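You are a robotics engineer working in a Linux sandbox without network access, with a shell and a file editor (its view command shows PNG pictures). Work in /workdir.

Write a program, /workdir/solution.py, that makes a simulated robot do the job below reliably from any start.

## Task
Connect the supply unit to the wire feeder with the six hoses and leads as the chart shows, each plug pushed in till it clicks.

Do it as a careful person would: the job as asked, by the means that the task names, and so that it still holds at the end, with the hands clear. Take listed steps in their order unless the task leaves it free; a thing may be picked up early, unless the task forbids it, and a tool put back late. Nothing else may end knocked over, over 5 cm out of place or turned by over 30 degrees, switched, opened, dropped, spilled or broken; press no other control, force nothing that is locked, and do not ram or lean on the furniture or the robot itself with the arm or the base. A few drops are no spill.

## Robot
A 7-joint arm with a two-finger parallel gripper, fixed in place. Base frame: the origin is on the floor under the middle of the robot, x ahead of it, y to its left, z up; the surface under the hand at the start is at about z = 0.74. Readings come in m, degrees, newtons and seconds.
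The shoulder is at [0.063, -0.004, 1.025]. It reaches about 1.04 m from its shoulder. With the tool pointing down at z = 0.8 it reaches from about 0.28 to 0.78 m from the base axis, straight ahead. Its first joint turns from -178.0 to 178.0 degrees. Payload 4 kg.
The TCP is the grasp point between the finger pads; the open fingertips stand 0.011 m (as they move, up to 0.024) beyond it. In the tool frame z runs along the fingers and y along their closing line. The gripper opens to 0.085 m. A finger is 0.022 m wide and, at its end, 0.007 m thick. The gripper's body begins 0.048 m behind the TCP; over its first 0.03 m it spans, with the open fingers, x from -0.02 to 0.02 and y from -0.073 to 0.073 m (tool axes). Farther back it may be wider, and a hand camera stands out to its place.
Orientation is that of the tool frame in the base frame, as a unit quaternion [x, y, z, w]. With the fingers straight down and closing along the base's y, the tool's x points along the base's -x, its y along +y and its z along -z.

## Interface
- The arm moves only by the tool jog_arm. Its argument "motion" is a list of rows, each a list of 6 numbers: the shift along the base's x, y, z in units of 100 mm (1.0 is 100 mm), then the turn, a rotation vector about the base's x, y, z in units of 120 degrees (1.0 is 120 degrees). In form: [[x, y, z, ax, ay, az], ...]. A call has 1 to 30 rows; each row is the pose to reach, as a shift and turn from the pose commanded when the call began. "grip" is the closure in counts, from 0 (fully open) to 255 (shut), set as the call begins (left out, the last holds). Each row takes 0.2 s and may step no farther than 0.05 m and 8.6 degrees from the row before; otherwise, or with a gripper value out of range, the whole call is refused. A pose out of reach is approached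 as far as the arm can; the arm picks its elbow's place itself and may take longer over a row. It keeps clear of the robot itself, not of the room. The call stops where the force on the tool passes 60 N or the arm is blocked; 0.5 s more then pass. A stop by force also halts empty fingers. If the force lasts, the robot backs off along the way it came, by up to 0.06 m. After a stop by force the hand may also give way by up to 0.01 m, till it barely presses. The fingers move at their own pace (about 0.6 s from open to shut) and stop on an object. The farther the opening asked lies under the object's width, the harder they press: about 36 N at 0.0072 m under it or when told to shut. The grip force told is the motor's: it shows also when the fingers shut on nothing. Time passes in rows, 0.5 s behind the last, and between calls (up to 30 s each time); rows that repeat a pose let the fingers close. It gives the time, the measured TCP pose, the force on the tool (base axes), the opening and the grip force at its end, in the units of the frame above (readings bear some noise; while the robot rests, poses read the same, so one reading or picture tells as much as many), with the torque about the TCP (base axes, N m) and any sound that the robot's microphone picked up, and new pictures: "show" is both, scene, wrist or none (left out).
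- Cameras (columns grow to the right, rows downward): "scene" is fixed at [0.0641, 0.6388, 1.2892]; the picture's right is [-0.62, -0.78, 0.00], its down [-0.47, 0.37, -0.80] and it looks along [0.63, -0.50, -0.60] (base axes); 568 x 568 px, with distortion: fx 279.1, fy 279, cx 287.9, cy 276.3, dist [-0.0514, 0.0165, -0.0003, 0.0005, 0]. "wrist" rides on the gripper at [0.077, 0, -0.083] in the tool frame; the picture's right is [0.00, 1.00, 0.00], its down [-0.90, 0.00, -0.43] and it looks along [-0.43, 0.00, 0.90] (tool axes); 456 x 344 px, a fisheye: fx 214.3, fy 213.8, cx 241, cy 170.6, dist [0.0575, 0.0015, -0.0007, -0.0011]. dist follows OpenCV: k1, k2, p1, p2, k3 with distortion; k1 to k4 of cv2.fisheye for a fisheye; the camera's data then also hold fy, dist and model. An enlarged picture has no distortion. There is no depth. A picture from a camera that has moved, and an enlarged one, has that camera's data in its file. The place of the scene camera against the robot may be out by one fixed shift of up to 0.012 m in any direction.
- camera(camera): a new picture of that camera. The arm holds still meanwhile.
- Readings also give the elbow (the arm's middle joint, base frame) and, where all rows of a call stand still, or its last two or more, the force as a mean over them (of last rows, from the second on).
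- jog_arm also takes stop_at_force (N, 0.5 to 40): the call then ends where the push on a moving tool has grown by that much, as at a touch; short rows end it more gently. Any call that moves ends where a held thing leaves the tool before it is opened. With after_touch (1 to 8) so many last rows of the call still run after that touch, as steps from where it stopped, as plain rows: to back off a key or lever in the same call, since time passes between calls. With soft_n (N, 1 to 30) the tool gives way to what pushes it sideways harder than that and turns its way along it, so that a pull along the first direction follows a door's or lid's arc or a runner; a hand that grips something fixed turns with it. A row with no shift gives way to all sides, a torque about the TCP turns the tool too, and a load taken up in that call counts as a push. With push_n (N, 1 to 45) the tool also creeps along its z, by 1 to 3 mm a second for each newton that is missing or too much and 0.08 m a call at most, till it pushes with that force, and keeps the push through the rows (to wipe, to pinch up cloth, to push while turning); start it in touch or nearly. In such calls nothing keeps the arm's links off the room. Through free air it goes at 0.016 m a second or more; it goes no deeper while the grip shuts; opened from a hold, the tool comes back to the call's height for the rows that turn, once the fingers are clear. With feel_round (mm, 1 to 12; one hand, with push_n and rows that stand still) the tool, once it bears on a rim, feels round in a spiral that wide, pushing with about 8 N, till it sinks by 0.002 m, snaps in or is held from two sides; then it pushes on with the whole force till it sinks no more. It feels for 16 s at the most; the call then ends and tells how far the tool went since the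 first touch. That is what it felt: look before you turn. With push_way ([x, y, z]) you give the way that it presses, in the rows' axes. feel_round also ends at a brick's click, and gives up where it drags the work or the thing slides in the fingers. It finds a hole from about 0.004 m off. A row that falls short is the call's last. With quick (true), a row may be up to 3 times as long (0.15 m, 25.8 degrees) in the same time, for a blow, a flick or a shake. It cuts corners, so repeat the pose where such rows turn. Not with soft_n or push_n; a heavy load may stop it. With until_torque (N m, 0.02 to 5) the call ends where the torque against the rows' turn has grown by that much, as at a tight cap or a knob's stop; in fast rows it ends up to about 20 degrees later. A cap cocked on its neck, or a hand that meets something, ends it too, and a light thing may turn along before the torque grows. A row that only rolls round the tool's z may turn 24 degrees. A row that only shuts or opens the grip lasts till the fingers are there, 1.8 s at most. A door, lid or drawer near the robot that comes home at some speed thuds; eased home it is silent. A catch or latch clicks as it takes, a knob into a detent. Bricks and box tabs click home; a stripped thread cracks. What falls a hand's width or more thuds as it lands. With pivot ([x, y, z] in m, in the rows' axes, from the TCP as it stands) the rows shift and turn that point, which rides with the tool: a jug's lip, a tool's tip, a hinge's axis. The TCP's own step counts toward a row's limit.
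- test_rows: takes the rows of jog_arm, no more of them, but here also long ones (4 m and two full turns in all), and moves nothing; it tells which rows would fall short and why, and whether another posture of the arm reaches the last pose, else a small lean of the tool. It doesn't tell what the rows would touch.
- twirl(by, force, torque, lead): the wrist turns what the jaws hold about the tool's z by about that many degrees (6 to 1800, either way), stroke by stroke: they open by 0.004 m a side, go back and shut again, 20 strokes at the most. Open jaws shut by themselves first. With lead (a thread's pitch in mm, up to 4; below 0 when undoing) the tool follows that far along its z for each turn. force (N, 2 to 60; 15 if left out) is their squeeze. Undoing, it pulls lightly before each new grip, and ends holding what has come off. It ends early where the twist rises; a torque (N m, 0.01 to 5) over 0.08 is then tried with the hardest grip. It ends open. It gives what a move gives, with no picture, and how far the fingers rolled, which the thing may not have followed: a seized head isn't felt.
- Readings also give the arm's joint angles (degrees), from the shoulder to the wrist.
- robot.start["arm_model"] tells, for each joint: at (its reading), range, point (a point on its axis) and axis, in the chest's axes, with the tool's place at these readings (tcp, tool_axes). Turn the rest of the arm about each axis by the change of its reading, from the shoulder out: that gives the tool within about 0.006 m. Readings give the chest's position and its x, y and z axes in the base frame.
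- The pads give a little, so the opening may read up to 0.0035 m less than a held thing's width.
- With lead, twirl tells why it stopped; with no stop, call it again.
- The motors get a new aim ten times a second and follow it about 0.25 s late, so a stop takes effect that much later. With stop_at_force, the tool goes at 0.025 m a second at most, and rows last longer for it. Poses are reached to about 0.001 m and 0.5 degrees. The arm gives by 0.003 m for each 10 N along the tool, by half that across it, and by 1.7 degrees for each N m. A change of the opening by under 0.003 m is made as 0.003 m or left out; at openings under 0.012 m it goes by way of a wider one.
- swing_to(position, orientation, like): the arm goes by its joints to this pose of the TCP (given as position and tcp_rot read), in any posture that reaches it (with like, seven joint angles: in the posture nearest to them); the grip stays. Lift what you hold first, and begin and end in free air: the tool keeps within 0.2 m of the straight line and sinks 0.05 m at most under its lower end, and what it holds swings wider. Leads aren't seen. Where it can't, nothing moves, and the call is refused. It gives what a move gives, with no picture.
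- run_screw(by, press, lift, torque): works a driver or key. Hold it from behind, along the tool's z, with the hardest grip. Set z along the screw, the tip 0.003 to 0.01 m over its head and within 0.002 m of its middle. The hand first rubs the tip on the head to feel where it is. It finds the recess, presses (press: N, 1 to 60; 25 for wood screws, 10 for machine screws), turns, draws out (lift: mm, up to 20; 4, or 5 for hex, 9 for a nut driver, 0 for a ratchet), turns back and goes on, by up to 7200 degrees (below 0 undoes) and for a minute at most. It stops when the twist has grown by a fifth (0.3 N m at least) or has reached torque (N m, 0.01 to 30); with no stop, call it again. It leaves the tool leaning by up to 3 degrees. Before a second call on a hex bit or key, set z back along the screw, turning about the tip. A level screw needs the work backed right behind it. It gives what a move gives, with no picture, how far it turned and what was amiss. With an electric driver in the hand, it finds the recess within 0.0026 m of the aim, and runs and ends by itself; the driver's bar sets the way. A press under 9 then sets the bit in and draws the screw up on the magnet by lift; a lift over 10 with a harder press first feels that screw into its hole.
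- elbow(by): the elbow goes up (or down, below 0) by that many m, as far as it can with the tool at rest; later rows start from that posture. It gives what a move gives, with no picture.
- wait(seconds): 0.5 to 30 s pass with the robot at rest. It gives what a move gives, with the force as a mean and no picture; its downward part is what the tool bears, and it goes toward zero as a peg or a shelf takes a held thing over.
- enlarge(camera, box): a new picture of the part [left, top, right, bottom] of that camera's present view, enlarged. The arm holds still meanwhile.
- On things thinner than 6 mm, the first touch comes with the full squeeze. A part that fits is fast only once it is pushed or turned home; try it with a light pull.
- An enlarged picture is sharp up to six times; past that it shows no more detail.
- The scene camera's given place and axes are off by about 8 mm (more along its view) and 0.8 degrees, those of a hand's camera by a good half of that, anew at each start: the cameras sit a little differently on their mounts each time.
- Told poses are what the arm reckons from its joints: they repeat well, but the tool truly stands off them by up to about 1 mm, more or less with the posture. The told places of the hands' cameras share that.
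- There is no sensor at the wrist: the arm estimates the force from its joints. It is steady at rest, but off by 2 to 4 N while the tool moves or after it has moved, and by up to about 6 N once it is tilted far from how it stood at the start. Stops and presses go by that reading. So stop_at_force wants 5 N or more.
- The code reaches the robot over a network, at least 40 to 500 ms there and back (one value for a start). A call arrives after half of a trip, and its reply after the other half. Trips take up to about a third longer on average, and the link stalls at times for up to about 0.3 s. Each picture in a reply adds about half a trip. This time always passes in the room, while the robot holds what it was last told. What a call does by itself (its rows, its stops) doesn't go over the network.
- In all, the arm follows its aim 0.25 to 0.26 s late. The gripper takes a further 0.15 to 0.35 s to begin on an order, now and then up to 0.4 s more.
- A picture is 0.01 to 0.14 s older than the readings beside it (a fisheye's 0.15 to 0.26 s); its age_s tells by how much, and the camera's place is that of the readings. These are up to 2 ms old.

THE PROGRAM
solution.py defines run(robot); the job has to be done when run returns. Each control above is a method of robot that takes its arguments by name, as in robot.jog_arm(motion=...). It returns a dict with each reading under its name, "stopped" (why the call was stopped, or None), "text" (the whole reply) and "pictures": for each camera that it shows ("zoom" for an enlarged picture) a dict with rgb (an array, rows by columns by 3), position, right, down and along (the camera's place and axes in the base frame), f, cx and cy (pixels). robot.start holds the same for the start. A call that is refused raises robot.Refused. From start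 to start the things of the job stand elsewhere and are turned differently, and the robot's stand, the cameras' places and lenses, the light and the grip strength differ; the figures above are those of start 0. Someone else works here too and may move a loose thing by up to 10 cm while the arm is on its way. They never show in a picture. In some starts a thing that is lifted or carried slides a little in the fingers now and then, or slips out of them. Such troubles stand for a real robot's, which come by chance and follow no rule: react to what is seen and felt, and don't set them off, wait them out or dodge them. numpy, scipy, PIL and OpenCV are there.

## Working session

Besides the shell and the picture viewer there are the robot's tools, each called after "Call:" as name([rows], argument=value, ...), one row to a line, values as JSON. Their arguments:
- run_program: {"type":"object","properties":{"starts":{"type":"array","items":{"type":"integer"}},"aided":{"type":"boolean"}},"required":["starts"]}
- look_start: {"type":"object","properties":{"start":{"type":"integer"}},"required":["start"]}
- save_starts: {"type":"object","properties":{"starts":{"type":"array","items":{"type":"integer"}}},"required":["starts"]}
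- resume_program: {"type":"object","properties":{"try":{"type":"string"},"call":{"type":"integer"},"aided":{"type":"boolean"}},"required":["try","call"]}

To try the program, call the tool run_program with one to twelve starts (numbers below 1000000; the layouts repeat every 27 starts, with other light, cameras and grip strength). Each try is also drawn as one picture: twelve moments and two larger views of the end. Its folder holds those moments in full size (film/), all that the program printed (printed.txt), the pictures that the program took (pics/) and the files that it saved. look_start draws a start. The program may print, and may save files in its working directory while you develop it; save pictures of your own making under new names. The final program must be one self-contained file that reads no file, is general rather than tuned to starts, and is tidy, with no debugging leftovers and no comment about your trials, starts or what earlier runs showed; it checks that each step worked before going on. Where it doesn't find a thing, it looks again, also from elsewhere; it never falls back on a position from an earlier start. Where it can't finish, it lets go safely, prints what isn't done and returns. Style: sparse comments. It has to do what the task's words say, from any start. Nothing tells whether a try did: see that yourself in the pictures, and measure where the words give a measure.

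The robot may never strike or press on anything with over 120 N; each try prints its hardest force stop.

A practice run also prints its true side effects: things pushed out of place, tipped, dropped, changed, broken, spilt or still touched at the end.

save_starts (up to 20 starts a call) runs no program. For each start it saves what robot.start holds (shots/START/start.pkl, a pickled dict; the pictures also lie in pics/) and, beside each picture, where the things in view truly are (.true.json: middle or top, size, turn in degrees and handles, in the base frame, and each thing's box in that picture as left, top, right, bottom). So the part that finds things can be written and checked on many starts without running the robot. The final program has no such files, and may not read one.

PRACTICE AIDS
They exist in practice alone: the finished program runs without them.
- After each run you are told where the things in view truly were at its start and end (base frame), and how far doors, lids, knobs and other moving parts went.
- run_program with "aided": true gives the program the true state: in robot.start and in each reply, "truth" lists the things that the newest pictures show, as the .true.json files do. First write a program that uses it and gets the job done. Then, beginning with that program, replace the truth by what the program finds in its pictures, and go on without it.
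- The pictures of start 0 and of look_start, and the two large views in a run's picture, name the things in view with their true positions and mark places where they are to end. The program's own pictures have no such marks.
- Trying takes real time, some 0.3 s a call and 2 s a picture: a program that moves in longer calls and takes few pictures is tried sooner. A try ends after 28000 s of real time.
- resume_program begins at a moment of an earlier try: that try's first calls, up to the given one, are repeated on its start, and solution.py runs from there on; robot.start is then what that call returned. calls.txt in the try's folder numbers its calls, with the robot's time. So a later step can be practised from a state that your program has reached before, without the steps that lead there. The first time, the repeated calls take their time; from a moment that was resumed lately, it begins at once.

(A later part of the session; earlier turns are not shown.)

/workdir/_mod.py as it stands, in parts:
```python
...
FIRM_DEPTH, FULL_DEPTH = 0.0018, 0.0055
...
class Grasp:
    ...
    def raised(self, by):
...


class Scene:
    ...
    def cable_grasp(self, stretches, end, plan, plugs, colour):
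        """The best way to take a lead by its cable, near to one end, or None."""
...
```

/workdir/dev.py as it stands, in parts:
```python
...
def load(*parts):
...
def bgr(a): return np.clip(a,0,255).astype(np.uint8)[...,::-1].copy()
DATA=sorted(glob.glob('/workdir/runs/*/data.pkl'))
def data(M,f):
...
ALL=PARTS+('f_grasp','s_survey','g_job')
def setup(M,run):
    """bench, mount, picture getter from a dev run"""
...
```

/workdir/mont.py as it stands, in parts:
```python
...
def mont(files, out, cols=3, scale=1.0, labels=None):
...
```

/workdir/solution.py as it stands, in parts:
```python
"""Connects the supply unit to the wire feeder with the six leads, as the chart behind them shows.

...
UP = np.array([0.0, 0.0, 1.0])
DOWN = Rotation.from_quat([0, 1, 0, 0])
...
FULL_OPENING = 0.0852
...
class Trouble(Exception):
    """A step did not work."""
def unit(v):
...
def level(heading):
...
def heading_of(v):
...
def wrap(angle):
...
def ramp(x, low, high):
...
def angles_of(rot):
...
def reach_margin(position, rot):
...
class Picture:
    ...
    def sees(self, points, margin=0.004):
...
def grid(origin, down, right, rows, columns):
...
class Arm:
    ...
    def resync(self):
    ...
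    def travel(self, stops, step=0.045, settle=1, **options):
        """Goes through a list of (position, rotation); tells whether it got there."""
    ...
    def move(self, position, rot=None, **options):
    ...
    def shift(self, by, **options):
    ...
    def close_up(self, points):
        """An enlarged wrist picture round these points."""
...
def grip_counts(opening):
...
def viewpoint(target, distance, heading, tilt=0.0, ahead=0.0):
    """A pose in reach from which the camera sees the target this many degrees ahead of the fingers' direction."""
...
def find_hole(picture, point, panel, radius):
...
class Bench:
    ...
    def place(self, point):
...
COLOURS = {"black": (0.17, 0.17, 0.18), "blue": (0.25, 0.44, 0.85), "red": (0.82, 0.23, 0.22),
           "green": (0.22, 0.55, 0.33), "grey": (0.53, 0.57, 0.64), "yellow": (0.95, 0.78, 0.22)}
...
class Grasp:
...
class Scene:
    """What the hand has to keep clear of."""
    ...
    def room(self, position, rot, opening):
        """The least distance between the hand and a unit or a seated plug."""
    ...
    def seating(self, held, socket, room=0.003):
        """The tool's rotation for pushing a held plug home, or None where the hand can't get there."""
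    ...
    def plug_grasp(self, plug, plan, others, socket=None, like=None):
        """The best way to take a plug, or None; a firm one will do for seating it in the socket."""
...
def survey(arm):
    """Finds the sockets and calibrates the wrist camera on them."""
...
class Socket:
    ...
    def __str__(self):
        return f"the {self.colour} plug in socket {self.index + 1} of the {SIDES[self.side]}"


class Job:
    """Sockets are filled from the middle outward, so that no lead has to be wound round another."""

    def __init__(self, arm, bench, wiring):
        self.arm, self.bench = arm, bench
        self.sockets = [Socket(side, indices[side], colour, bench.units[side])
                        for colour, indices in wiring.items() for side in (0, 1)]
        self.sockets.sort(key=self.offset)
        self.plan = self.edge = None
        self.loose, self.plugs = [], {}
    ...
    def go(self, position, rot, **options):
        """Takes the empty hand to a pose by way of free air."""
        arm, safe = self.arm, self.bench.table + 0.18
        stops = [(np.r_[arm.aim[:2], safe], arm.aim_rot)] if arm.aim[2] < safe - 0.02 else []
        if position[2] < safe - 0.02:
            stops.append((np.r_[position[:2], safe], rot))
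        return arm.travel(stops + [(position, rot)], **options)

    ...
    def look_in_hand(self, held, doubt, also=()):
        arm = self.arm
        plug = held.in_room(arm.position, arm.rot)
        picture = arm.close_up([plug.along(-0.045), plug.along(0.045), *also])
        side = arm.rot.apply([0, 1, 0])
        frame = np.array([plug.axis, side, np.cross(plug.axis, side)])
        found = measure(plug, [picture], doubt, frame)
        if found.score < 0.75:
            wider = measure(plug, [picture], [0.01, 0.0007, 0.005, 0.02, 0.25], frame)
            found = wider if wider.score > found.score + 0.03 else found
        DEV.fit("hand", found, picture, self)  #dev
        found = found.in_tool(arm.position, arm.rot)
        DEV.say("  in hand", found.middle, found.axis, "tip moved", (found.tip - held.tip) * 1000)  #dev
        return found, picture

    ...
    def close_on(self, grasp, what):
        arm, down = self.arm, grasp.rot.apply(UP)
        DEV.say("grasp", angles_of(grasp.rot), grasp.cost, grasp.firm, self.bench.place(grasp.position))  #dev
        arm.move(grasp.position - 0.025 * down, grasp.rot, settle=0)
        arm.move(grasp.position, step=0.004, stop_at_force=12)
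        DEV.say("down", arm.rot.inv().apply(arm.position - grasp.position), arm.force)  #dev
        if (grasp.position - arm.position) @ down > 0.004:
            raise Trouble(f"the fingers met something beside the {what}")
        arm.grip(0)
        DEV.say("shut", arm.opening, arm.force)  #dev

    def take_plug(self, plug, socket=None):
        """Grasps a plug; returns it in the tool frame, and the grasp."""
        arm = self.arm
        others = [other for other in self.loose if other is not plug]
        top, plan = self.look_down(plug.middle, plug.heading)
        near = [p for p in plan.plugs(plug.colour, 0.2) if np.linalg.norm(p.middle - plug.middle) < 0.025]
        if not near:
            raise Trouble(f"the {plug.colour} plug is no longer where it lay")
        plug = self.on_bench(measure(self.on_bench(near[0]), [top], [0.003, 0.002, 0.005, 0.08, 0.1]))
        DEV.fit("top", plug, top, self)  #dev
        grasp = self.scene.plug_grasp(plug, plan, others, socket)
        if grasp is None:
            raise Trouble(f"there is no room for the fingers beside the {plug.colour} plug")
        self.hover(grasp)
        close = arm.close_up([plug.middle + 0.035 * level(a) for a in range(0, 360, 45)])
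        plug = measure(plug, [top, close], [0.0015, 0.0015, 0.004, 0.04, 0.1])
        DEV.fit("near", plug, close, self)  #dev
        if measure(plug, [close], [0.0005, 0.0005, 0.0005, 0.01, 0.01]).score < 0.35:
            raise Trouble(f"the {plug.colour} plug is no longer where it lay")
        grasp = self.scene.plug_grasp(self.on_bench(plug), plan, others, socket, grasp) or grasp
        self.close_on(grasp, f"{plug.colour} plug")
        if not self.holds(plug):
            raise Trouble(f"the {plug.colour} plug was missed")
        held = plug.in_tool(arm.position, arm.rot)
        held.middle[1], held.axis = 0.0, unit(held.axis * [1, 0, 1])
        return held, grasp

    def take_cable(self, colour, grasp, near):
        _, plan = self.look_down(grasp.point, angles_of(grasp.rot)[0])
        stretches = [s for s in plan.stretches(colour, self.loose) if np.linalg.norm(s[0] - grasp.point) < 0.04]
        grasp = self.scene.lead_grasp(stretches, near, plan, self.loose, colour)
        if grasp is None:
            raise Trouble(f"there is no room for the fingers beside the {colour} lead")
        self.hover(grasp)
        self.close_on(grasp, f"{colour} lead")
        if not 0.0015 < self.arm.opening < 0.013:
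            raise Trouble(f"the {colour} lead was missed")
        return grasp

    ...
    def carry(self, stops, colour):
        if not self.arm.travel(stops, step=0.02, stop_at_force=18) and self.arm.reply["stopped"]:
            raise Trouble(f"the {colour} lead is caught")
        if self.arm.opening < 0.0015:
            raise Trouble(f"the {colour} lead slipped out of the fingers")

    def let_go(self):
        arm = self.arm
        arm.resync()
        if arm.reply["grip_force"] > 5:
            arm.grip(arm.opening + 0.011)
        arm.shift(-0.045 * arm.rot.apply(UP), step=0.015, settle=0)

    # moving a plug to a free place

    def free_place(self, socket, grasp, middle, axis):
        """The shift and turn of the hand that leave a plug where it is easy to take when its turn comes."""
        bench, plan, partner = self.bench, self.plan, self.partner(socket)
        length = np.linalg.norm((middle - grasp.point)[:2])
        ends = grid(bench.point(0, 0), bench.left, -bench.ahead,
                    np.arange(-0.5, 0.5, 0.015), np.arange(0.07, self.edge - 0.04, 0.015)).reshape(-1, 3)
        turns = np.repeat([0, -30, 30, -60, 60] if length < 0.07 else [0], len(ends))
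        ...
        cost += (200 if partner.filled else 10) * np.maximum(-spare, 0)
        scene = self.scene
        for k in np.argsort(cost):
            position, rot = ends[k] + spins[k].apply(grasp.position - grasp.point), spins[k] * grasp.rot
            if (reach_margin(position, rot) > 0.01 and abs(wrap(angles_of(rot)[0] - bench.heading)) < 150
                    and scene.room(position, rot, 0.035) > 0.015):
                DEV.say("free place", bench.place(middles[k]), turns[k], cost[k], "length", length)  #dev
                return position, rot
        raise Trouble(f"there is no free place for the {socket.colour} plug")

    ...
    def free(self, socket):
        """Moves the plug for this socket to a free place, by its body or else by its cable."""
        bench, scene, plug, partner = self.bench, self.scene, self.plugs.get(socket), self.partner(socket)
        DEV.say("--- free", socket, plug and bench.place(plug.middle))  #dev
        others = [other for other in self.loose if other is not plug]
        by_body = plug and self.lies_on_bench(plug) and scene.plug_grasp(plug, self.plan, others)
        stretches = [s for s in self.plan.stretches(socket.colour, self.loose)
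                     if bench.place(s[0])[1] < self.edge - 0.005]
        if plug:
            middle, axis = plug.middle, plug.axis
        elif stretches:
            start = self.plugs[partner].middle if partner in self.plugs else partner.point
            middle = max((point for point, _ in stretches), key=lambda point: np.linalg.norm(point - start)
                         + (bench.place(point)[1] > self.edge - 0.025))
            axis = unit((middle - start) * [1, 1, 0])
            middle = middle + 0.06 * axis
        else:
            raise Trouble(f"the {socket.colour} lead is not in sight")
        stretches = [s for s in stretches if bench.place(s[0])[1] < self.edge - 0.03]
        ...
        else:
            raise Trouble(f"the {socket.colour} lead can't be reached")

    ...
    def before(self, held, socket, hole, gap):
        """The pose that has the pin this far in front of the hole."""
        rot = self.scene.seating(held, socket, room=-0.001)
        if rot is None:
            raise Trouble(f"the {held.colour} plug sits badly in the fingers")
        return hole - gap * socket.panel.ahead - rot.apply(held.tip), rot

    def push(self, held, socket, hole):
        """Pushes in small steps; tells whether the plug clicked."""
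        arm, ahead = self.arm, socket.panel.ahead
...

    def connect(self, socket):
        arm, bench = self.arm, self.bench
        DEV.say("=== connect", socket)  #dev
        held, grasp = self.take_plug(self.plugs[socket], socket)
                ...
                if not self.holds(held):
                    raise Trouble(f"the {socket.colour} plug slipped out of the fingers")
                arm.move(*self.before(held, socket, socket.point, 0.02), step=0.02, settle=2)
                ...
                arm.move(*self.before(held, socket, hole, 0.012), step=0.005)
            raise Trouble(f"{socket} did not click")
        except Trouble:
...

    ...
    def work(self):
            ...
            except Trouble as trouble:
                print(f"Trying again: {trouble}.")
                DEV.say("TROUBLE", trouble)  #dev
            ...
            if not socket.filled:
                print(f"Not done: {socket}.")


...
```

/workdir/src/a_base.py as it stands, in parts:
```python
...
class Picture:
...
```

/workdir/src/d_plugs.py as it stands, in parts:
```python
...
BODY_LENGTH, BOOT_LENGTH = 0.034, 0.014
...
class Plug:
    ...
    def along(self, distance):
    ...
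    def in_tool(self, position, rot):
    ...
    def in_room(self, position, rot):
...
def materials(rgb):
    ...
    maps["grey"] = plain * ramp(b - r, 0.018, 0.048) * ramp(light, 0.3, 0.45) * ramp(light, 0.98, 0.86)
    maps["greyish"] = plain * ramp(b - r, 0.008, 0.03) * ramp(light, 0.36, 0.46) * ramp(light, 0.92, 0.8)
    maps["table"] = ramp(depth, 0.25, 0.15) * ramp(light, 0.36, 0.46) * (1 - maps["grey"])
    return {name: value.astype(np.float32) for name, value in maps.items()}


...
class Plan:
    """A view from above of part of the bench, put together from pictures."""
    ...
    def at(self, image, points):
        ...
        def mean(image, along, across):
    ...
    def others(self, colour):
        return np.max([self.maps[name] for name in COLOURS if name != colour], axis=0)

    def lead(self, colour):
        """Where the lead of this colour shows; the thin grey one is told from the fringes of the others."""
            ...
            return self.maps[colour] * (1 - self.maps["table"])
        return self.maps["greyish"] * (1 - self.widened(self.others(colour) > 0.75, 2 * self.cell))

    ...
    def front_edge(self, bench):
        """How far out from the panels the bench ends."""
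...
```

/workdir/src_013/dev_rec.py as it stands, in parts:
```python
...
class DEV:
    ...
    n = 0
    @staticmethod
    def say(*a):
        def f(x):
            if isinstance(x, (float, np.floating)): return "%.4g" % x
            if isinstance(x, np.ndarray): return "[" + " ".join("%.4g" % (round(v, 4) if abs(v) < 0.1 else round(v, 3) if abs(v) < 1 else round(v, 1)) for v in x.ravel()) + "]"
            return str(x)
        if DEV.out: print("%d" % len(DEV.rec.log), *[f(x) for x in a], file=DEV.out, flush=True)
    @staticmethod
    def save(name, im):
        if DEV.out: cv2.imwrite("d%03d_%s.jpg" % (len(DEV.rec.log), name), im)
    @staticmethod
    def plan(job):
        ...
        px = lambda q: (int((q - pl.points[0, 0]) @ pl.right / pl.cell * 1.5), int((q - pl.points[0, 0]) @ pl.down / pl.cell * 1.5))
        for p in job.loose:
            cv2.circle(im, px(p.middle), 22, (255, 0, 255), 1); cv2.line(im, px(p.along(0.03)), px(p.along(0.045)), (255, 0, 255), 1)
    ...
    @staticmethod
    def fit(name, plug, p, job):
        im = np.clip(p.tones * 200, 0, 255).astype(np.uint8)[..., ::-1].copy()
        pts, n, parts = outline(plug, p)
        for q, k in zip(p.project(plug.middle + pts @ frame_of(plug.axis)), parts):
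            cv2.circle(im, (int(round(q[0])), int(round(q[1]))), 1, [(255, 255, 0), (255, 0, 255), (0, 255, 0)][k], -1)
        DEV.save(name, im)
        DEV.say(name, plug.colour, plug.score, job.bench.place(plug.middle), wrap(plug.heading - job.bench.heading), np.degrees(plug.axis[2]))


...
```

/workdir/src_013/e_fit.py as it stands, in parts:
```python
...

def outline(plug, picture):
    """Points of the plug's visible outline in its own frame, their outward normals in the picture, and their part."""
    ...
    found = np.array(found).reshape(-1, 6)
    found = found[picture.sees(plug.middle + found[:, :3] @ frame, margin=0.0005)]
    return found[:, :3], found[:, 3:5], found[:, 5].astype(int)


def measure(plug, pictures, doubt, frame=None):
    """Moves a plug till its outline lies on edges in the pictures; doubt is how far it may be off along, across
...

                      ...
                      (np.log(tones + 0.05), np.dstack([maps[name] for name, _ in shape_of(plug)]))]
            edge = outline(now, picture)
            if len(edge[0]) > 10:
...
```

View /workdir/v/a.png

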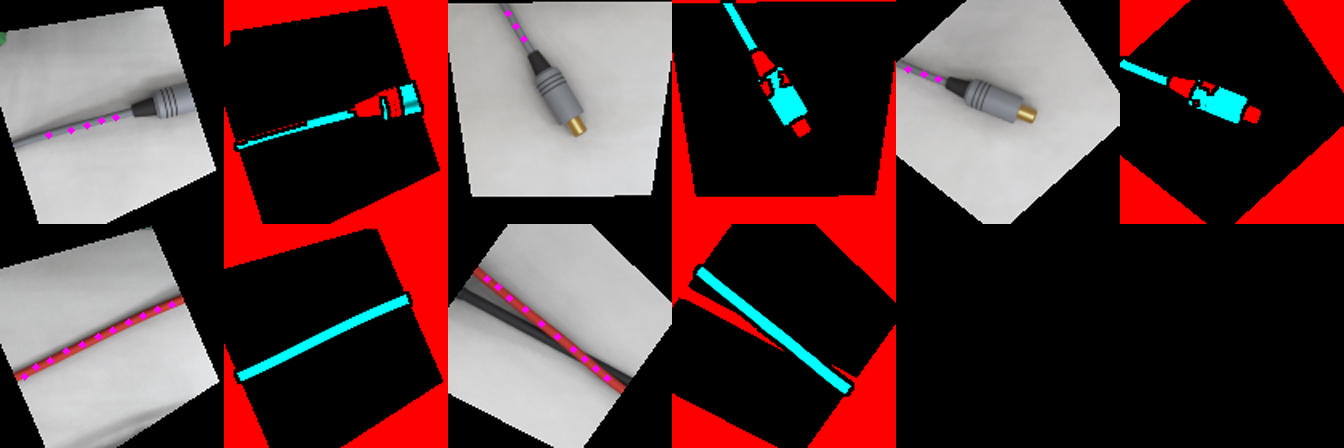

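```bash
cd /workdir && python3 - <<'E'
s=open('src/d_plugs.py').read()
s=s.replace('''    maps["greyish"] = plain * ramp(b - r, 0.008, 0.03) * ramp(light, 0.36, 0.46) * ramp(light, 0.92, 0.8)
''','''    maps["greyish"] = plain * ramp(b - r, 0.008, 0.03) * ramp(light, 0.3, 0.38) * ramp(light, 0.92, 0.8)
    maps["deep black"] = plain * ramp(light, 0.4, 0.32)
''')
s=s.replace('''        return np.max([self.maps[name] for name in COLOURS if name != colour], axis=0)
''','''        return np.max([self.maps[name.replace("black", "deep black")] for name in COLOURS if name != colour], axis=0)
''')
s=s.replace("self.others(colour) > 0.75, 2 * self.cell)","self.others(colour) > 0.6, 2 * self.cell)")
open('src/d_plugs.py','w').write(s)
s=open('src/e_fit.py').read()
s=s.replace('def outline(plug, picture):','def outline(plug, picture, seated=False):')
s=s.replace('''    found = found[picture.sees(plug.middle + found[:, :3] @ frame, margin=0.0005)]
''','''    found = found[picture.sees(plug.middle + found[:, :3] @ frame, margin=0.0005)]
    found = found[found[:, 0] < BODY_LENGTH / 2 - 0.003] if seated else found
''')
s=s.replace('def measure(plug, pictures, doubt, frame=None):','def measure(plug, pictures, doubt, frame=None, seated=False):')
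s=s.replace('edge = outline(now, picture)','edge = outline(now, picture, seated)')
open('src/e_fit.py','w').write(s)
E
cat > src/g_job.py <<'E'


# ---------------------------------------------------------------- the job

SIDES = ("supply unit", "wire feeder")
LONGEST_SPAN = 0.47  # from the bend in front of a seated plug to the lead's other plug
SURE_SCORE = 0.45
MOST_TRIES = 12


@dataclass(eq=False)
class Socket:
    side: int
    index: int
    colour: str
    panel: Unit
    filled: bool = False
    tries: int = 0
    misses: int = 0
    moves: int = 0

    point = property(lambda self: self.panel.socket(self.index))
    outward = property(lambda self: 1 - 2 * self.side)
    home = property(lambda self: Plug(self.colour, self.point - BODY_LENGTH / 2 * self.panel.ahead, self.panel.ahead))

    def __str__(self):
        return f"the {self.colour} plug in socket {self.index + 1} of the {SIDES[self.side]}"


class Job:
    """Sockets are filled from the middle outward, so that no lead has to be wound round another."""

    def __init__(self, arm, bench, wiring):
        self.arm, self.bench = arm, bench
        self.sockets = [Socket(side, indices[side], colour, bench.units[side])
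                        for colour, indices in wiring.items() for side in (0, 1)]
        self.sockets.sort(key=self.offset)
        self.plan = self.edge = self.taken = None
        self.plugs, self.tried, self.mirages = {}, [], []

    scene = property(lambda self: Scene(self.bench, [s.point for s in self.sockets if s.filled], self.tried))

    def offset(self, socket):
        return abs(self.bench.place(socket.point)[0])

    def partner(self, socket):
        return next(s for s in self.sockets if s.colour == socket.colour and s is not socket)

    def plugs_but(self, socket):
        return [plug for other, plug in self.plugs.items() if other is not socket]

    def on_bench(self, socket):
        return socket in self.plugs and self.bench.place(self.plugs[socket].middle)[1] < self.edge - 0.012

    # looking

    def go(self, position, rot):
        """Takes the empty hand to a pose by way of free air."""
        arm, safe = self.arm, self.bench.table + 0.18
        stops = [(np.r_[arm.aim[:2], safe], arm.aim_rot)] if arm.aim[2] < safe - 0.02 else []
        if position[2] < safe - 0.02:
            stops.append((np.r_[position[:2], safe], rot))
        arm.travel(stops + [(position, rot)])

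    def look_over(self, left, out, distance):
        arm, bench = self.arm, self.bench
        self.go(*viewpoint(bench.point(left, out), distance, bench.heading, -6, 6))
        if arm.opening < 0.08:
            arm.grip(FULL_OPENING)
        return arm.close_up([bench.point(left + a * distance, out + b * distance)
                             for a in (-0.59, 0.59) for b in (-0.5, 0.5)])

    def overview(self):
        """Finds the loose plugs, and looks closer on a side where one is missing or unclear."""
        here = self.bench.place(self.arm.position)[0]
        pictures = [self.look_over(left, 0.23, 0.46) for left in sorted((0.26, -0.26), key=lambda u: abs(u - here))]
        spare = self.sort_out(pictures)
        unclear = {s.outward for s in self.sockets
                   if not s.filled and (s not in self.plugs or self.plugs[s].score < SURE_SCORE)}
        if unclear:
            pictures += [self.look_over(way * left, out, 0.31)
                         for way in unclear for left, out in ((0.13, 0.13), (0.37, 0.13), (0.24, 0.33))]
            spare = self.sort_out(pictures)
        suspects = [s for s in self.sockets if s.filled and s.colour in spare]
        if suspects:
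            self.inspect(suspects)
            self.sort_out(pictures)
        DEV.plan(self)  #dev

    def sort_out(self, pictures):
        """Gives each empty socket its plug; returns the colours of which more plugs lie loose than should."""
        bench = self.bench
        self.plan = Plan(bench, pictures, (-0.6, 0.6), (-0.06, 0.48))
        self.edge = self.edge or self.plan.front_edge(bench)
        self.plugs, spare = {}, []
        for colour in COLOURS:
            sockets = sorted((s for s in self.sockets if s.colour == colour), key=lambda s: s.side)
            empty = [s for s in sockets if not s.filled]
            seated = [p.position + (s.home.middle - p.position) * (p.position[2] - bench.table - 0.009)
                      / (p.position[2] - s.point[2]) for s in sockets if s.filled for p in pictures]
            plugs = [plug for plug in self.plan.plugs(colour, 0.3)
                     if all(np.linalg.norm(plug.middle - point) > 0.025
                            for point in seated + (self.mirages if plug.score < SURE_SCORE else []))
                     and (plug.score > SURE_SCORE or bench.place(plug.middle)[1] < self.edge)]
            if any(plug.score > SURE_SCORE + 0.1 for plug in plugs[len(empty):]):
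                spare.append(colour)
            plugs = sorted(plugs[:len(empty)], key=lambda plug: -bench.place(plug.middle)[0])
            if len(plugs) < len(empty) and plugs and bench.place(plugs[0].middle)[0] < 0:
                empty.reverse()
            self.plugs.update(zip(empty, map(self.resting, plugs)))
        return spare

    def resting(self, plug):
        plug.middle[2] = max(plug.middle[2], self.bench.table + plug.radius - 0.0003)
        return plug

    def look_down(self, point, heading):
        bench = self.bench
        heading = bench.heading + np.clip(wrap(heading - bench.heading), -120, 120)
        distance = 0.21 if bench.place(point)[1] > 0.13 else 0.25
        self.go(*viewpoint(point, distance, heading, 0, 6))
        picture = self.arm.close_up([point + 0.06 * level(a) for a in range(0, 360, 45)])
        u, v, _ = bench.place(point)
        return picture, Plan(bench, [picture], (u - 0.07, u + 0.07), (v - 0.07, v + 0.07), 0.001)

    def look_in_hand(self, held, doubt, also=()):
        arm = self.arm
        plug = held.in_room(arm.position, arm.rot)
        picture = arm.close_up([plug.along(-0.045), plug.along(0.045), *also])
        side = arm.rot.apply([0, 1, 0])
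        frame = np.array([plug.axis, side, np.cross(plug.axis, side)])
        found = measure(plug, [picture], doubt, frame)
        if found.score < 0.75:
            wider = measure(plug, [picture], [0.01, 0.0007, 0.005, 0.02, 0.25], frame)
            found = wider if wider.score > found.score + 0.03 else found
        DEV.fit("hand", found, picture, self)  #dev
        found = found.in_tool(arm.position, arm.rot)
        DEV.say("  in hand", found.middle, found.axis, "tip moved", (found.tip - held.tip) * 1000)  #dev
        return found, picture

    # taking hold and letting go

    def hover(self, grasp):
        self.arm.travel([(grasp.position - back * grasp.down, grasp.rot) for back in (0.1, 0.038)],
                        grip=grip_counts(grasp.opening), settle=2)
        DEV.say("hover", (self.arm.position - self.arm.aim) * 1000)  #dev
        self.arm.resync()

    def close_on(self, grasp, widest, what):
        """Lowers and shuts the fingers, higher up where they catch another cable too; returns the grasp as made."""
        arm = self.arm
        DEV.say("grasp", angles_of(grasp.rot), grasp.cost, grasp.firm, grasp.depth, self.bench.place(grasp.position))  #dev
        arm.move(grasp.position - 0.03 * grasp.down, grasp.rot, settle=0)
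        if not arm.move(grasp.position, step=0.004, stop_at_force=10):
            grasp = grasp.raised((grasp.position - arm.position) @ grasp.down + 0.0005)
            if grasp.depth < -0.002:
                raise Trouble(f"the fingers met something beside the {what}")
            arm.move(grasp.position)
        DEV.say("down", arm.rot.inv().apply(arm.position - grasp.position), arm.force)  #dev
        arm.grip(0)
        DEV.say("shut", arm.opening, arm.force)  #dev
        while arm.opening > widest and grasp.depth > 0.0005:
            grasp = grasp.raised(min(0.0018, grasp.depth))
            arm.grip(grasp.opening)
            arm.move(grasp.position)
            arm.grip(0)
            DEV.say("shut again", arm.opening, grasp.depth)  #dev
        if arm.opening > widest:
            raise Trouble(f"the fingers caught more than the {what}")
        self.taken = grasp
        return grasp

    def take_plug(self, socket, to_seat):
        """Grasps the plug for a socket; returns it in the tool frame, and the grasp."""
        arm, plug, others = self.arm, self.plugs[socket], self.plugs_but(socket)
        gone = Trouble(f"the {plug.colour} plug is not where it was seen")
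        self.mirages.append(plug.middle)
        top, plan = self.look_down(plug.middle, plug.heading)
        near = [p for p in plan.plugs(plug.colour, 0.2) if np.linalg.norm(p.middle - plug.middle) < 0.025]
        if not near:
            raise gone
        plug = self.resting(measure(self.resting(near[0]), [top], [0.003, 0.002, 0.005, 0.08, 0.1]))
        DEV.fit("top", plug, top, self)  #dev
        grasp = self.scene.plug_grasp(plug, plan, others, socket if to_seat else None)
        if grasp is None:
            raise Trouble(f"there is no room for the fingers beside the {plug.colour} plug")
        self.hover(grasp)
        close = arm.close_up([plug.middle + 0.035 * level(a) for a in range(0, 360, 45)])
        plug = measure(plug, [top, close], [0.0015, 0.0015, 0.004, 0.04, 0.1])
        DEV.fit("near", plug, close, self)  #dev
        if measure(plug, [close], [0.0005, 0.0005, 0.0005, 0.01, 0.01]).score < 0.35:
            raise gone
        self.mirages.pop()
        grasp = self.scene.plug_grasp(self.resting(plug), plan, others, socket if to_seat else None, grasp) or grasp
        self.tried.append(grasp)
        grasp = self.close_on(grasp, 2 * plug.radius + 0.00055, f"{plug.colour} plug")
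        if not self.holds(plug):
            raise Trouble(f"the {plug.colour} plug was missed")
        held = plug.in_tool(arm.position, arm.rot)
        held.middle[1], held.axis = 0.0, unit(held.axis * [1, 0, 1])
        return held, grasp

    def take_cable(self, colour, planned, end):
        plugs = list(self.plugs.values())
        _, plan = self.look_down(planned.point, angles_of(planned.rot)[0])
        stretches = [s for s in plan.stretches(colour, plugs) if np.linalg.norm(s[0] - planned.point) < 0.04]
        grasp = self.scene.cable_grasp(stretches, end, plan, plugs, colour)
        DEV.cable(plan, stretches, grasp)  #dev
        self.tried.append(grasp or planned)
        if grasp is None:
            raise Trouble(f"there is no room for the fingers beside the {colour} lead")
        self.hover(grasp)
        grasp = self.close_on(grasp, 0.012, f"{colour} lead")
        if self.arm.opening < 0.002:
            raise Trouble(f"the {colour} lead was missed")
        return grasp

    def holds(self, plug):
        return abs(self.arm.opening - 2 * plug.radius) < 0.003

    def carry(self, stops, colour):
        arrived = self.arm.travel(stops, step=0.02, stop_at_force=15)
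        if self.arm.opening < 0.0015:
            raise Trouble(f"the {colour} lead slipped out of the fingers")
        if not arrived and self.arm.reply["stopped"]:
            raise Trouble(f"the {colour} lead is caught")

    def let_go(self):
        arm = self.arm
        if np.linalg.norm(arm.position - arm.aim) > 0.0015:
            arm.move(arm.position, settle=0)
        if arm.reply["grip_force"] > 5:
            arm.grip(arm.opening + 0.009)
        self.taken = None
        arm.shift(-0.06 * arm.rot.apply(UP), step=0.02, settle=0)

    def put_back(self):
        """Lays what the fingers still hold where it was taken from, and lets go."""
        arm, grasp = self.arm, self.taken
        if grasp and arm.opening > 0.0015:
            above = np.r_[grasp.position[:2] - 0.02 * grasp.down[:2], max(arm.aim[2], grasp.position[2] + 0.02)]
            arm.move(above, grasp.rot, step=0.02, stop_at_force=15)
            arm.move(grasp.position - 0.002 * grasp.down, step=0.004, stop_at_force=8)
        self.let_go()

    # moving a plug to a free place

    def free_place(self, socket, grasp, plug, least_out):
        """A pose of the hand that leaves the plug easy to take. The stiff lead is swung, not pushed."""
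        bench, plan, partner = self.bench, self.plan, self.partner(socket)
        anchor = partner.point - 0.1 * partner.panel.ahead
        if not partner.filled:
            anchor = self.plugs[partner].middle if partner in self.plugs else bench.point(-0.2 * socket.outward, 0.3)
        spots = grid(bench.point(0, 0), bench.left, -bench.ahead,
                     np.arange(-0.5, 0.5, 0.012), np.arange(0.06, self.edge - 0.04, 0.012)).reshape(-1, 3)
        extra = np.repeat([0, -25, 25], len(spots))
        spots = np.tile(spots, (3, 1)) * [1, 1, 0] + plug.middle * UP
        swing = wrap(heading_of((spots - anchor).T) - heading_of(plug.middle - anchor))
        spins = Rotation.from_rotvec(np.outer(np.clip(1.5 * swing, -50, 50) + extra, UP), degrees=True)
        axes, points = spins.apply(unit(plug.axis * [1, 1, 0])), spots + spins.apply(grasp.point - plug.middle)

        clutter = cv2.GaussianBlur(plan.clutter(socket.colour), (0, 0), 0.008 / plan.cell)
        cost = 12 * plan.at(clutter, spots[:, None] + np.c_[[-0.02, 0, 0.015]] * axes[:, None]).max(1)
        cost += 4 * plan.at(clutter, points[:, None])[:, 0] + 0.015 * abs(extra)
        for other in self.plugs_but(socket):
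            cost += 3 * ramp(other.distance(spots), 0.055, 0.025)
            cost += 1.5 * ramp(other.distance(spots - np.c_[[0.05, 0.08, 0.11]][:, None] * axes).min(0), 0.03, 0.015)
        u, v, _ = bench.place(spots).T
        cost += 80 * np.maximum(least_out - v, 0) + 80 * np.maximum(v - self.edge + 0.07, 0)
        inside = self.offset(socket) - socket.outward * u
        cost += 3 * ramp(inside, -0.025, 0.025) * ramp(v, 0.24, 0.19) + 2 * np.maximum(inside, 0)
        way = np.linalg.norm(spots - plug.middle, axis=1)
        cost += 5 * way + 4 * ramp(way, 0.04, 0.015) + 60 * np.maximum(0.03 - reach_margin(spots, DOWN), 0)
        span, before = (np.linalg.norm((x - anchor)[..., :2], axis=-1) for x in (spots, plug.middle))
        cost += 25 * np.maximum(before - 0.02 - span, 0)
        cost += 200 * np.maximum(span - max(before, LONGEST_SPAN), 0) if partner.filled else 6 * abs(span - before)

        scene = self.scene
        for k in np.argsort(cost)[:1500]:
            position, rot = points[k] + spins[k].apply(grasp.position - grasp.point), spins[k] * grasp.rot
            if (reach_margin(position, rot) > 0.01 and abs(wrap(angles_of(rot)[0] - bench.heading)) < 150
                    and scene.room(position, rot, grasp.opening) > 0.008):
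                DEV.say("free place", bench.place(spots[k]), np.degrees(spins[k].as_rotvec()[2]), cost[k], "tail", np.linalg.norm(grasp.point - plug.middle))  #dev
                return position, rot
        raise Trouble(f"there is no free place for the {socket.colour} plug")

    def lay_down(self, socket, grasp, plug, least_out=0.1):
        arm = self.arm
        position, rot = self.free_place(socket, grasp, plug, least_out)
        position[2] -= max(grasp.point[2] - self.bench.table - 0.011, 0)
        clear = arm.aim - 0.015 * grasp.down
        height = grasp.position[2] + 0.035
        self.carry([(clear, arm.aim_rot), (np.r_[clear[:2], height], arm.aim_rot), (np.r_[position[:2], height], rot)],
                   socket.colour)
        arm.move(position + 0.002 * UP, step=0.004, stop_at_force=8)
        self.let_go()

    def hidden_end(self, socket, stretches):
        """A guess at a plug that is out of sight, from where its cable is last seen."""
        partner = self.partner(socket)
        start = self.plugs[partner].middle if partner in self.plugs else partner.point
        point, axis = max(stretches, key=lambda s: np.linalg.norm(s[0] - start)
                          + (self.bench.place(s[0])[1] > self.edge - 0.025))
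        axis = axis if axis @ (point - start) > 0 else -axis
        return Plug(socket.colour, point + 0.08 * axis, axis)

    def holds_for(self, socket):
        """The grasps by which a socket's plug could be moved, each as (cost, socket, plug, cable grasp or None)."""
        bench, scene, partner = self.bench, self.scene, self.partner(socket)
        plugs, ways = list(self.plugs.values()), []
        stretches = [s for s in self.plan.stretches(socket.colour, plugs) if bench.place(s[0])[1] < self.edge - 0.005
                     and not (partner.filled and np.linalg.norm(s[0] - partner.point) < 0.17)]
        plug = self.plugs.get(socket) or (stretches and self.hidden_end(socket, stretches))
        if not plug:
            return []
        by_body = self.on_bench(socket) and scene.plug_grasp(plug, self.plan, self.plugs_but(socket))
        if by_body:
            ways.append((by_body.cost, socket, plug, None))
        stretches = [s for s in stretches
                     if bench.place(s[0])[1] < self.edge - 0.02 and np.linalg.norm(s[0] - plug.middle) < 0.3]
        by_cable = scene.cable_grasp(stretches, plug.middle, self.plan, plugs, socket.colour)
        if by_cable:
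            ways.append((by_cable.cost + 2.5, socket, plug, by_cable))
        return ways

    def free(self, socket):
        """Moves a socket's plug to a free place, or else the plug next to it, or the other end of its lead."""
        DEV.say("--- free", socket, socket in self.plugs and self.bench.place(self.plugs[socket].middle))  #dev
        socket.moves += 1
        ways = [(way[0] + socket.misses, *way[1:], 0.1) for way in self.holds_for(socket)]
        if socket in self.plugs:
            plug, partner = self.plugs[socket], self.partner(socket)
            for other, beside in self.plugs.items():
                if other is not socket and min(plug.distance(beside.along(s)) for s in (-0.07, -0.035, 0.01)) < 0.035:
                    ways += [(way[0] + 4 + other.moves, *way[1:], 0.1) for way in self.holds_for(other)]
            if partner in self.plugs and self.bench.place(plug.middle)[1] < 0.05:
                out = min(self.bench.place(self.plugs[partner].middle)[1] + 0.17, 0.3)
                ways += [(way[0] + 6 + partner.moves, *way[1:], out) for way in self.holds_for(partner)]
        DEV.say("ways", [(round(float(w[0]), 1), w[1].colour, w[1].side, "cable" if w[3] else "body") for w in ways])  #dev
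        if not ways:
            raise Trouble(f"the {socket.colour} lead can't be reached")
        _, chosen, plug, by_cable, least_out = min(ways, key=lambda way: way[0])
        chosen.moves += chosen is not socket
        if by_cable:
            grasp = self.take_cable(chosen.colour, by_cable, plug.middle)
        else:
            held, grasp = self.take_plug(chosen, to_seat=False)
            plug = held.in_room(self.arm.position, self.arm.rot)
        self.lay_down(chosen, grasp, plug, least_out)

    # seating a plug

    def before(self, held, socket, hole, gap):
        """The pose that has the pin this far in front of the hole."""
        rot = self.scene.seating(held, socket, room=-0.001)
        if rot is None:
            raise Trouble(f"the {held.colour} plug sits badly in the fingers")
        return hole - gap * socket.panel.ahead - rot.apply(held.tip), rot

    def push(self, held, socket, hole):
        """Pushes in small steps; tells whether the plug clicked."""
        arm, ahead = self.arm, socket.panel.ahead
        clicks, rest = arm.clicks, arm.force
        for step in [0.004, 0.004] + [0.0025] * 13:
            arm.shift(step * ahead, step=0.0015, settle=0)
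            depth = (held.in_room(arm.position, arm.rot).tip - hole) @ ahead
            force = (rest - arm.force) @ ahead
            DEV.say("  push", force, (self.bench.place(held.in_room(arm.position, arm.rot).tip) - self.bench.place(hole)) * 1000)  #dev
            if arm.clicks > clicks:
                return True
            if force > 32 or (force > 11 and depth < 0.003) or not self.holds(held):
                break
        return False

    def connect(self, socket):
        arm, ahead = self.arm, socket.panel.ahead
        DEV.say("=== connect", socket)  #dev
        held, grasp = self.take_plug(socket, to_seat=True)
        if not grasp.firm:
            return self.lay_down(socket, grasp, held.in_room(arm.position, arm.rot))
        lifted = arm.aim - 0.02 * grasp.down
        high = self.before(held, socket, socket.point + 0.03 * UP, 0.08)
        self.carry([(lifted, arm.aim_rot), (np.r_[lifted[:2], high[0][2]], arm.aim_rot), high,
                    self.before(held, socket, socket.point + 0.005 * UP, 0.065)], socket.colour)
        try:
            held, _ = self.look_in_hand(held, [0.004, 0.0007, 0.003, 0.02, 0.1])
            for aside, up in ((0, -0.6), (0, -0.6), (0, -2), (0, 0.8), (1.4, -0.6), (-1.4, -0.6)):
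                arm.move(*self.before(held, socket, socket.point, 0.02), step=0.02, settle=2)
                if not self.holds(held):
                    raise Trouble(f"the {socket.colour} plug slipped out of the fingers")
                arm.resync()
                held, picture = self.look_in_hand(held, [0.0015, 0.0005, 0.001, 0.01, 0.04], [socket.point + 0.02 * UP])
                hole = find_hole(picture, socket.point, socket.panel, held.size[1] + 0.0006)
                DEV.say("hole", None if hole is None else (self.bench.place(hole) - self.bench.place(socket.point)) * 1000)  #dev
                hole = (socket.point if hole is None else hole) + (aside * socket.panel.left + up * UP) / 1000
                arm.move(*self.before(held, socket, hole, 0.004), step=0.005, settle=2)
                if self.push(held, socket, hole):
                    socket.filled, self.tried, self.mirages = True, [], []
                    return self.let_go()
                arm.move(*self.before(held, socket, hole, 0.012), step=0.005)
            raise Trouble(f"{socket} did not click")
        except Trouble:
            arm.shift(-0.05 * ahead + 0.025 * UP, step=0.02, stop_at_force=15)
            raise

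    def press_home(self, socket, plug):
        """Takes a plug that sits loose in its socket and pushes it in again."""
        DEV.say("=== press home", socket)  #dev
        arm, axis = self.arm, -level(0) * np.cos(0.1) + UP * np.sin(0.1)
        rot = self.scene.seating(Plug(plug.colour, 0.018 * UP + 0.004 * axis, axis), socket)
        if rot is None:
            raise Trouble(f"{socket} can't be reached")
        grasp = Grasp(plug.along(-0.004), rot, 2 * plug.radius + 0.007, FULL_DEPTH, True, 0.0)
        self.hover(grasp)
        self.close_on(grasp, 2 * plug.radius + 0.002, f"{plug.colour} plug")
        self.taken = None
        self.push(plug.in_tool(arm.position, arm.rot), socket, socket.point)
        self.let_go()

    def inspect(self, sockets):
        """Looks whether these plugs are still home. A loose one is pushed in, a missing one is to be done again."""
        waiting = sorted(sockets, key=lambda s: self.bench.place(s.point)[0])
        presses = dict.fromkeys(waiting, 0)
        while waiting:
            group = [s for s in waiting if np.linalg.norm(s.point - waiting[0].point) < 0.1]
            homes = [s.home for s in group]
            self.go(*viewpoint(np.mean([home.middle for home in homes], 0), 0.24, self.bench.heading, 8, 6))
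            if self.arm.opening < 0.08:
                self.arm.grip(FULL_OPENING)
            picture = self.arm.close_up([home.along(-0.01) + 0.04 * level(a) for home in homes for a in range(0, 360, 45)])
            for socket, home in zip(group, homes):
                plug = measure(home, [picture], [0.004, 0.001, 0.001, 0.03, 0.05], seated=True)
                out = (home.middle - plug.middle) @ home.axis
                DEV.fit("seat", plug, picture, self, True)  #dev
                DEV.say("inspect", socket, "score", plug.score, "out", out * 1000)  #dev
                socket.filled = plug.score > 0.4 and out < 0.002
                if socket.filled or plug.score <= 0.4 or presses[socket] == 2:
                    waiting.remove(socket)
                else:
                    presses[socket] += 1
                    self.attempt(self.press_home, socket, plug)

    # deciding what comes next

    def in_the_way(self, socket):
        """A socket whose loose plug would be hard to get once this socket is filled, or None."""
        partner = self.partner(socket)
        if not partner.filled and not self.on_bench(partner) and partner.moves < 4:
            return partner
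        for other, plug in self.plugs.items():
            u, v, _ = self.bench.place(plug.middle)
            beyond = socket.outward * u - self.offset(socket)
            if other is not socket and other.moves < 4 and socket.outward * u > -0.03 and (
                    (v < 0.16 and beyond < 0.045) or (v < 0.06 and beyond < 0.15 and not self.firm_grasp(other))):
                return other
        return None

    def firm_grasp(self, socket):
        grasp = self.on_bench(socket) and self.scene.plug_grasp(
            self.plugs[socket], self.plan, self.plugs_but(socket), socket)
        return grasp if grasp and grasp.firm else None

    def next_step(self):
        """The innermost empty socket of either unit, with what to do for it and to which socket's plug."""
        choices = []
        for side in (0, 1):
            for socket in [s for s in self.sockets if s.side == side and not s.filled and s.tries < MOST_TRIES][:1]:
                other, grasp = self.in_the_way(socket), self.firm_grasp(socket)
                cost = 25 * self.offset(socket) + 1.5 * socket.misses
                if other:
                    choices.append((cost + 2 + other.misses, socket, self.free, other))
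                elif grasp and socket.misses % 3 < 2:
                    choices.append((cost + grasp.cost, socket, self.connect, socket))
                else:
                    choices.append((cost + 3, socket, self.free, socket))
        return min(choices, key=lambda choice: choice[0])[1:] if choices else None

    def attempt(self, action, *arguments):
        try:
            action(*arguments)
            return True
        except (Trouble, self.arm.robot.Refused) as trouble:
            print(f"Trying again: {trouble}.")
            DEV.say("TROUBLE", trouble)  #dev
            self.put_back()
            return False

    def work(self):
        for _ in range(3):
            while any(not s.filled and s.tries < MOST_TRIES for s in self.sockets):
                self.overview()
                socket, action, target = self.next_step()
                socket.tries += 1
                target.misses = 0 if self.attempt(action, target) else target.misses + 1
            self.inspect([s for s in self.sockets if s.filled])
            if all(s.filled for s in self.sockets):
                break
            for socket in self.sockets:
                socket.tries, socket.moves = MOST_TRIES // 2, 0
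        self.go(*viewpoint(self.bench.point(0, 0.2), 0.4, self.bench.heading))


def run(robot):
    arm = Arm(robot)
    try:
        job = Job(arm, *survey(arm))
    except (Trouble, robot.Refused) as trouble:
        print(f"Not done: no lead is connected, because {trouble}.")
        return
    try:
        job.work()
    except robot.Refused as refusal:
        print(f"Stopped: {refusal}.")
        job.put_back()
    for socket in job.sockets:
        if not socket.filled:
            print(f"Not done: {socket}.")
    if all(socket.filled for socket in job.sockets):
        print("All twelve plugs are home.")
E
python3 - <<'E'
s=open('/workdir/src/dev_rec.py').read()
s=s.replace("for p in job.loose:","for p in job.plugs.values():")
s=s.replace("def fit(name, plug, p, job):","def fit(name, plug, p, job, seated=False):").replace("outline(plug, p)","outline(plug, p, seated)").replace("        DEV.save(name, im)\n","        DEV.save(name + (plug.colour if seated else ''), im)\n")
s=s.replace('''    @staticmethod
    def fit(''','''    @staticmethod
    def cable(pl, stretches, grasp):
        im = cv2.resize(np.clip(pl.rgb * 210, 0, 255).astype(np.uint8)[..., ::-1], None, fx=3, fy=3)
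        px = lambda q: (int((q - pl.points[0, 0]) @ pl.right / pl.cell * 3), int((q - pl.points[0, 0]) @ pl.down / pl.cell * 3))
        for q, a in stretches: cv2.circle(im, px(q), 2, (255, 0, 255), -1)
        if grasp:
            for sgn in (-1, 1):
                cv2.polylines(im, [np.array([px(grasp.point + grasp.rot.apply([x, sgn * (grasp.opening / 2 + y), 0])) for x, y in ((-.011, 0), (.011, 0), (.011, .007), (-.011, .007))])], True, (255, 255, 0), 1)
        DEV.save("cable", im)
    @staticmethod
    def fit(''')
open('/workdir/src/dev_rec.py','w').write(s)
E
cd /workdir; ./build.sh && python3 -m pyflakes solution.py 2>&1 | head
```

```text
python3.13: No module named pyflakes
```

```bash
cd /workdir && cat > dry.py <<'E'
from dev import *
import time
class D:
    def __getattr__(s,n): return (lambda *a: print('   ',*[np.round(x,3) if isinstance(x,(np.ndarray,float)) else x for x in a])) if n=='say' else (lambda *a,**k: None)
M=load(*ALL); M.DEV=D()
WIR=dict(black=(0,1),blue=(1,2),red=(2,0),green=(3,4),grey=(4,5),yellow=(5,3))
def job_at(run,i):
    b,pic,log=setup(M,run); job=M.Job(None,b,WIR)
    cur=None
    for l in open(f'runs/{run}/log.txt'):
        if int(l.split()[0])>i: break
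        if '=== connect' in l: cur=l.split('connect ')[1].strip()
        if 'snap' in l and cur:
            for s in job.sockets:
                if str(s)==cur: s.filled=True
    job.sort_out([pic(i-2),pic(i)]); return job
def job_data(n):
    d=[data(M,f) for f in DATA if f.endswith(f'start{n}/data.pkl')][0]; job=M.Job(None,d['bench'],WIR)
    job.sort_out([M.Picture(d[k],d['mount']) for k in ('Lz','Rz')]); job.edge=0.377; return job
def show(job,label):
    pl=job.plan; im=bgr(pl.rgb*210)
    px=lambda q:(int((q-pl.points[0,0])@pl.right/pl.cell),int((q-pl.points[0,0])@pl.down/pl.cell))
    def lay(socket,grasp,plug,least=0.1):
        pos,rot=job.free_place(socket,grasp,plug,least)
        q=plug.in_tool(grasp.position,grasp.rot).in_room(pos,rot)
        cv2.circle(im,px(grasp.point),4,(255,0,255),1); cv2.arrowedLine(im,px(q.along(-.03)),px(q.along(.03)),(255,0,255),2)
        print('    grasp',np.round(M.angles_of(grasp.rot)),round(grasp.depth*1000,1))
    class A: position=np.zeros(3); rot=M.Rotation.identity()
    job.arm=A(); job.lay_down=lay; job.take_cable=lambda c,g,e:g
    job.take_plug=lambda s,to_seat:(job.plugs[s],job.scene.plug_grasp(job.plugs[s],pl,job.plugs_but(s)))
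    t=time.time(); s,act,tg=job.next_step(); print(label,act.__name__,tg,'%.1fs'%(time.time()-t))
    if act.__name__=='free':
        try: act(tg)
        except M.Trouble as e: print('   ',e)
    print('    %.1fs'%(time.time()-t))
    return im[10:260,50:550]
if __name__=='__main__':
    ims=[];lab=[]
    for a in sys.argv[1:]:
        job=job_at(a.split(':')[0],int(a.split(':')[1])) if ':' in a else job_data(int(a))
        ims.append(show(job,a)); lab.append(a[-10:])
    mont(ims,'v/a.png',3,0.9,lab)
E
python3 dry.py 013_start1:135 013_start1:214 013_start1:284 013_start1:323 013_start21:304 013_start21:331 013_start21:346 013_start21:445 013_start21:488 5 7 13 16 19 25 26 24 20
```

```text
013_start1:135 free the red plug in socket 1 of the wire feeder 0.5s
    --- free the red plug in socket 1 of the wire feeder [-0.285  0.021  0.009]
    ways [(4.3, 'red', 1, 'body'), (4.7, 'red', 1, 'cable')]
    free place [-0.236  0.12   0.009] -18.037 1.6660223 tail 0.014
    grasp [-72.  -0.  29.] -1.2
    1.2s
013_start1:214 free the red plug in socket 1 of the wire feeder 0.3s
    --- free the red plug in socket 1 of the wire feeder [-0.285  0.021  0.009]
    ways [(4.3, 'red', 1, 'body'), (4.7, 'red', 1, 'cable')]
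    free place [-0.272  0.084  0.009] -11.076 1.6637692 tail 0.014
    grasp [-72.  -0.  29.] -1.2
    1.0s
013_start1:284 free the grey plug in socket 6 of the wire feeder 0.5s
    --- free the grey plug in socket 6 of the wire feeder [-0.246  0.01   0.009]
    ways [(6.2, 'grey', 1, 'cable')]
    free place [-0.356  0.108  0.009] -23.295 0.7446873 tail 0.288
    grasp [126.  -0.   0.] 3.4
    1.1s
013_start1:323 free the grey plug in socket 6 of the wire feeder 0.6s
    --- free the grey plug in socket 6 of the wire feeder [-0.246  0.01   0.009]
    ways []
    the grey lead can't be reached
    1.0s
013_start21:304 free the red plug in socket 3 of the supply unit 0.2s
    --- free the red plug in socket 3 of the supply unit [0.369 0.02  0.009]
    ways [(4.1, 'red', 0, 'body'), (4.5, 'red', 0, 'cable')]
    free place [0.352 0.192 0.009] 35.157 0.86398745 tail 0.004
    grasp [ 60.  16. -21.] -1.6
    0.6s
013_start21:331 free the red plug in socket 3 of the supply unit 0.2s
    --- free the red plug in socket 3 of the supply unit [0.319 0.103 0.009]
    ways [(4.3, 'red', 0, 'cable'), (10.5, 'black', 0, 'cable')]
    free place [0.328 0.192 0.009] 19.462 0.4447761 tail 0.096
    grasp [54. -0.  0.] 3.4
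    0.7s
013_start21:346 free the black plug in socket 1 of the supply unit 0.2s
    --- free the black plug in socket 1 of the supply unit [0.203 0.088 0.011]
    ways [(6.0, 'black', 0, 'cable'), (8.3, 'red', 0, 'cable')]
    free place [0.316 0.132 0.011] 9.945 0.6166925 tail 0.054
    grasp [30. -0.  0.] 1.1
    0.6s
013_start21:445 free the blue plug in socket 2 of the supply unit 0.0s
    --- free the blue plug in socket 2 of the supply unit [0.163 0.37  0.009]
    ways [(5.5, 'blue', 0, 'cable'), (10.6, 'black', 0, 'cable')]
    free place [0.196 0.3   0.009] -16.215 0.47279802 tail 0.212
    grasp [114.  -0.   0.] 3.4
    0.3s
013_start21:488 free the black plug in socket 1 of the supply unit 0.0s
    --- free the black plug in socket 1 of the supply unit False
    ways [(4.5, 'black', 0, 'cable')]
    free place [0.172 0.3   0.009] -50.0 1.9374241 tail 0.12
    grasp [24. -0.  0.] 3.4
    0.1s
5 connect the yellow plug in socket 6 of the supply unit 0.3s
    0.3s
7 connect the red plug in socket 1 of the wire feeder 0.5s
    0.5s
13 connect the yellow plug in socket 6 of the supply unit 0.4s
    0.4s
16 connect the red plug in socket 1 of the wire feeder 0.4s
    0.4s
19 connect the yellow plug in socket 6 of the supply unit 0.4s
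    0.4s
25 free the grey plug in socket 5 of the supply unit 0.7s
    --- free the grey plug in socket 5 of the supply unit [0.191 0.031 0.009]
    ways [(5.6, 'red', 0, 'body')]
    free place [0.292 0.108 0.009] 9.474 0.3400534 tail 0.004
    grasp [ 90.   0. -17.] 2.8
    1.8s
26 free the yellow plug in socket 4 of the wire feeder 0.4s
    --- free the yellow plug in socket 4 of the wire feeder [-0.151  0.382  0.009]
    ways [(5.6, 'yellow', 1, 'cable')]
    free place [-0.2    0.24   0.009] 21.878 0.93710715 tail 0.063
    grasp [73.  0. 12.] 1.7
    0.7s
24 connect the red plug in socket 1 of the wire feeder 0.5s
    0.5s
20 connect the yellow plug in socket 6 of the supply unit 0.4s
    0.4s
```

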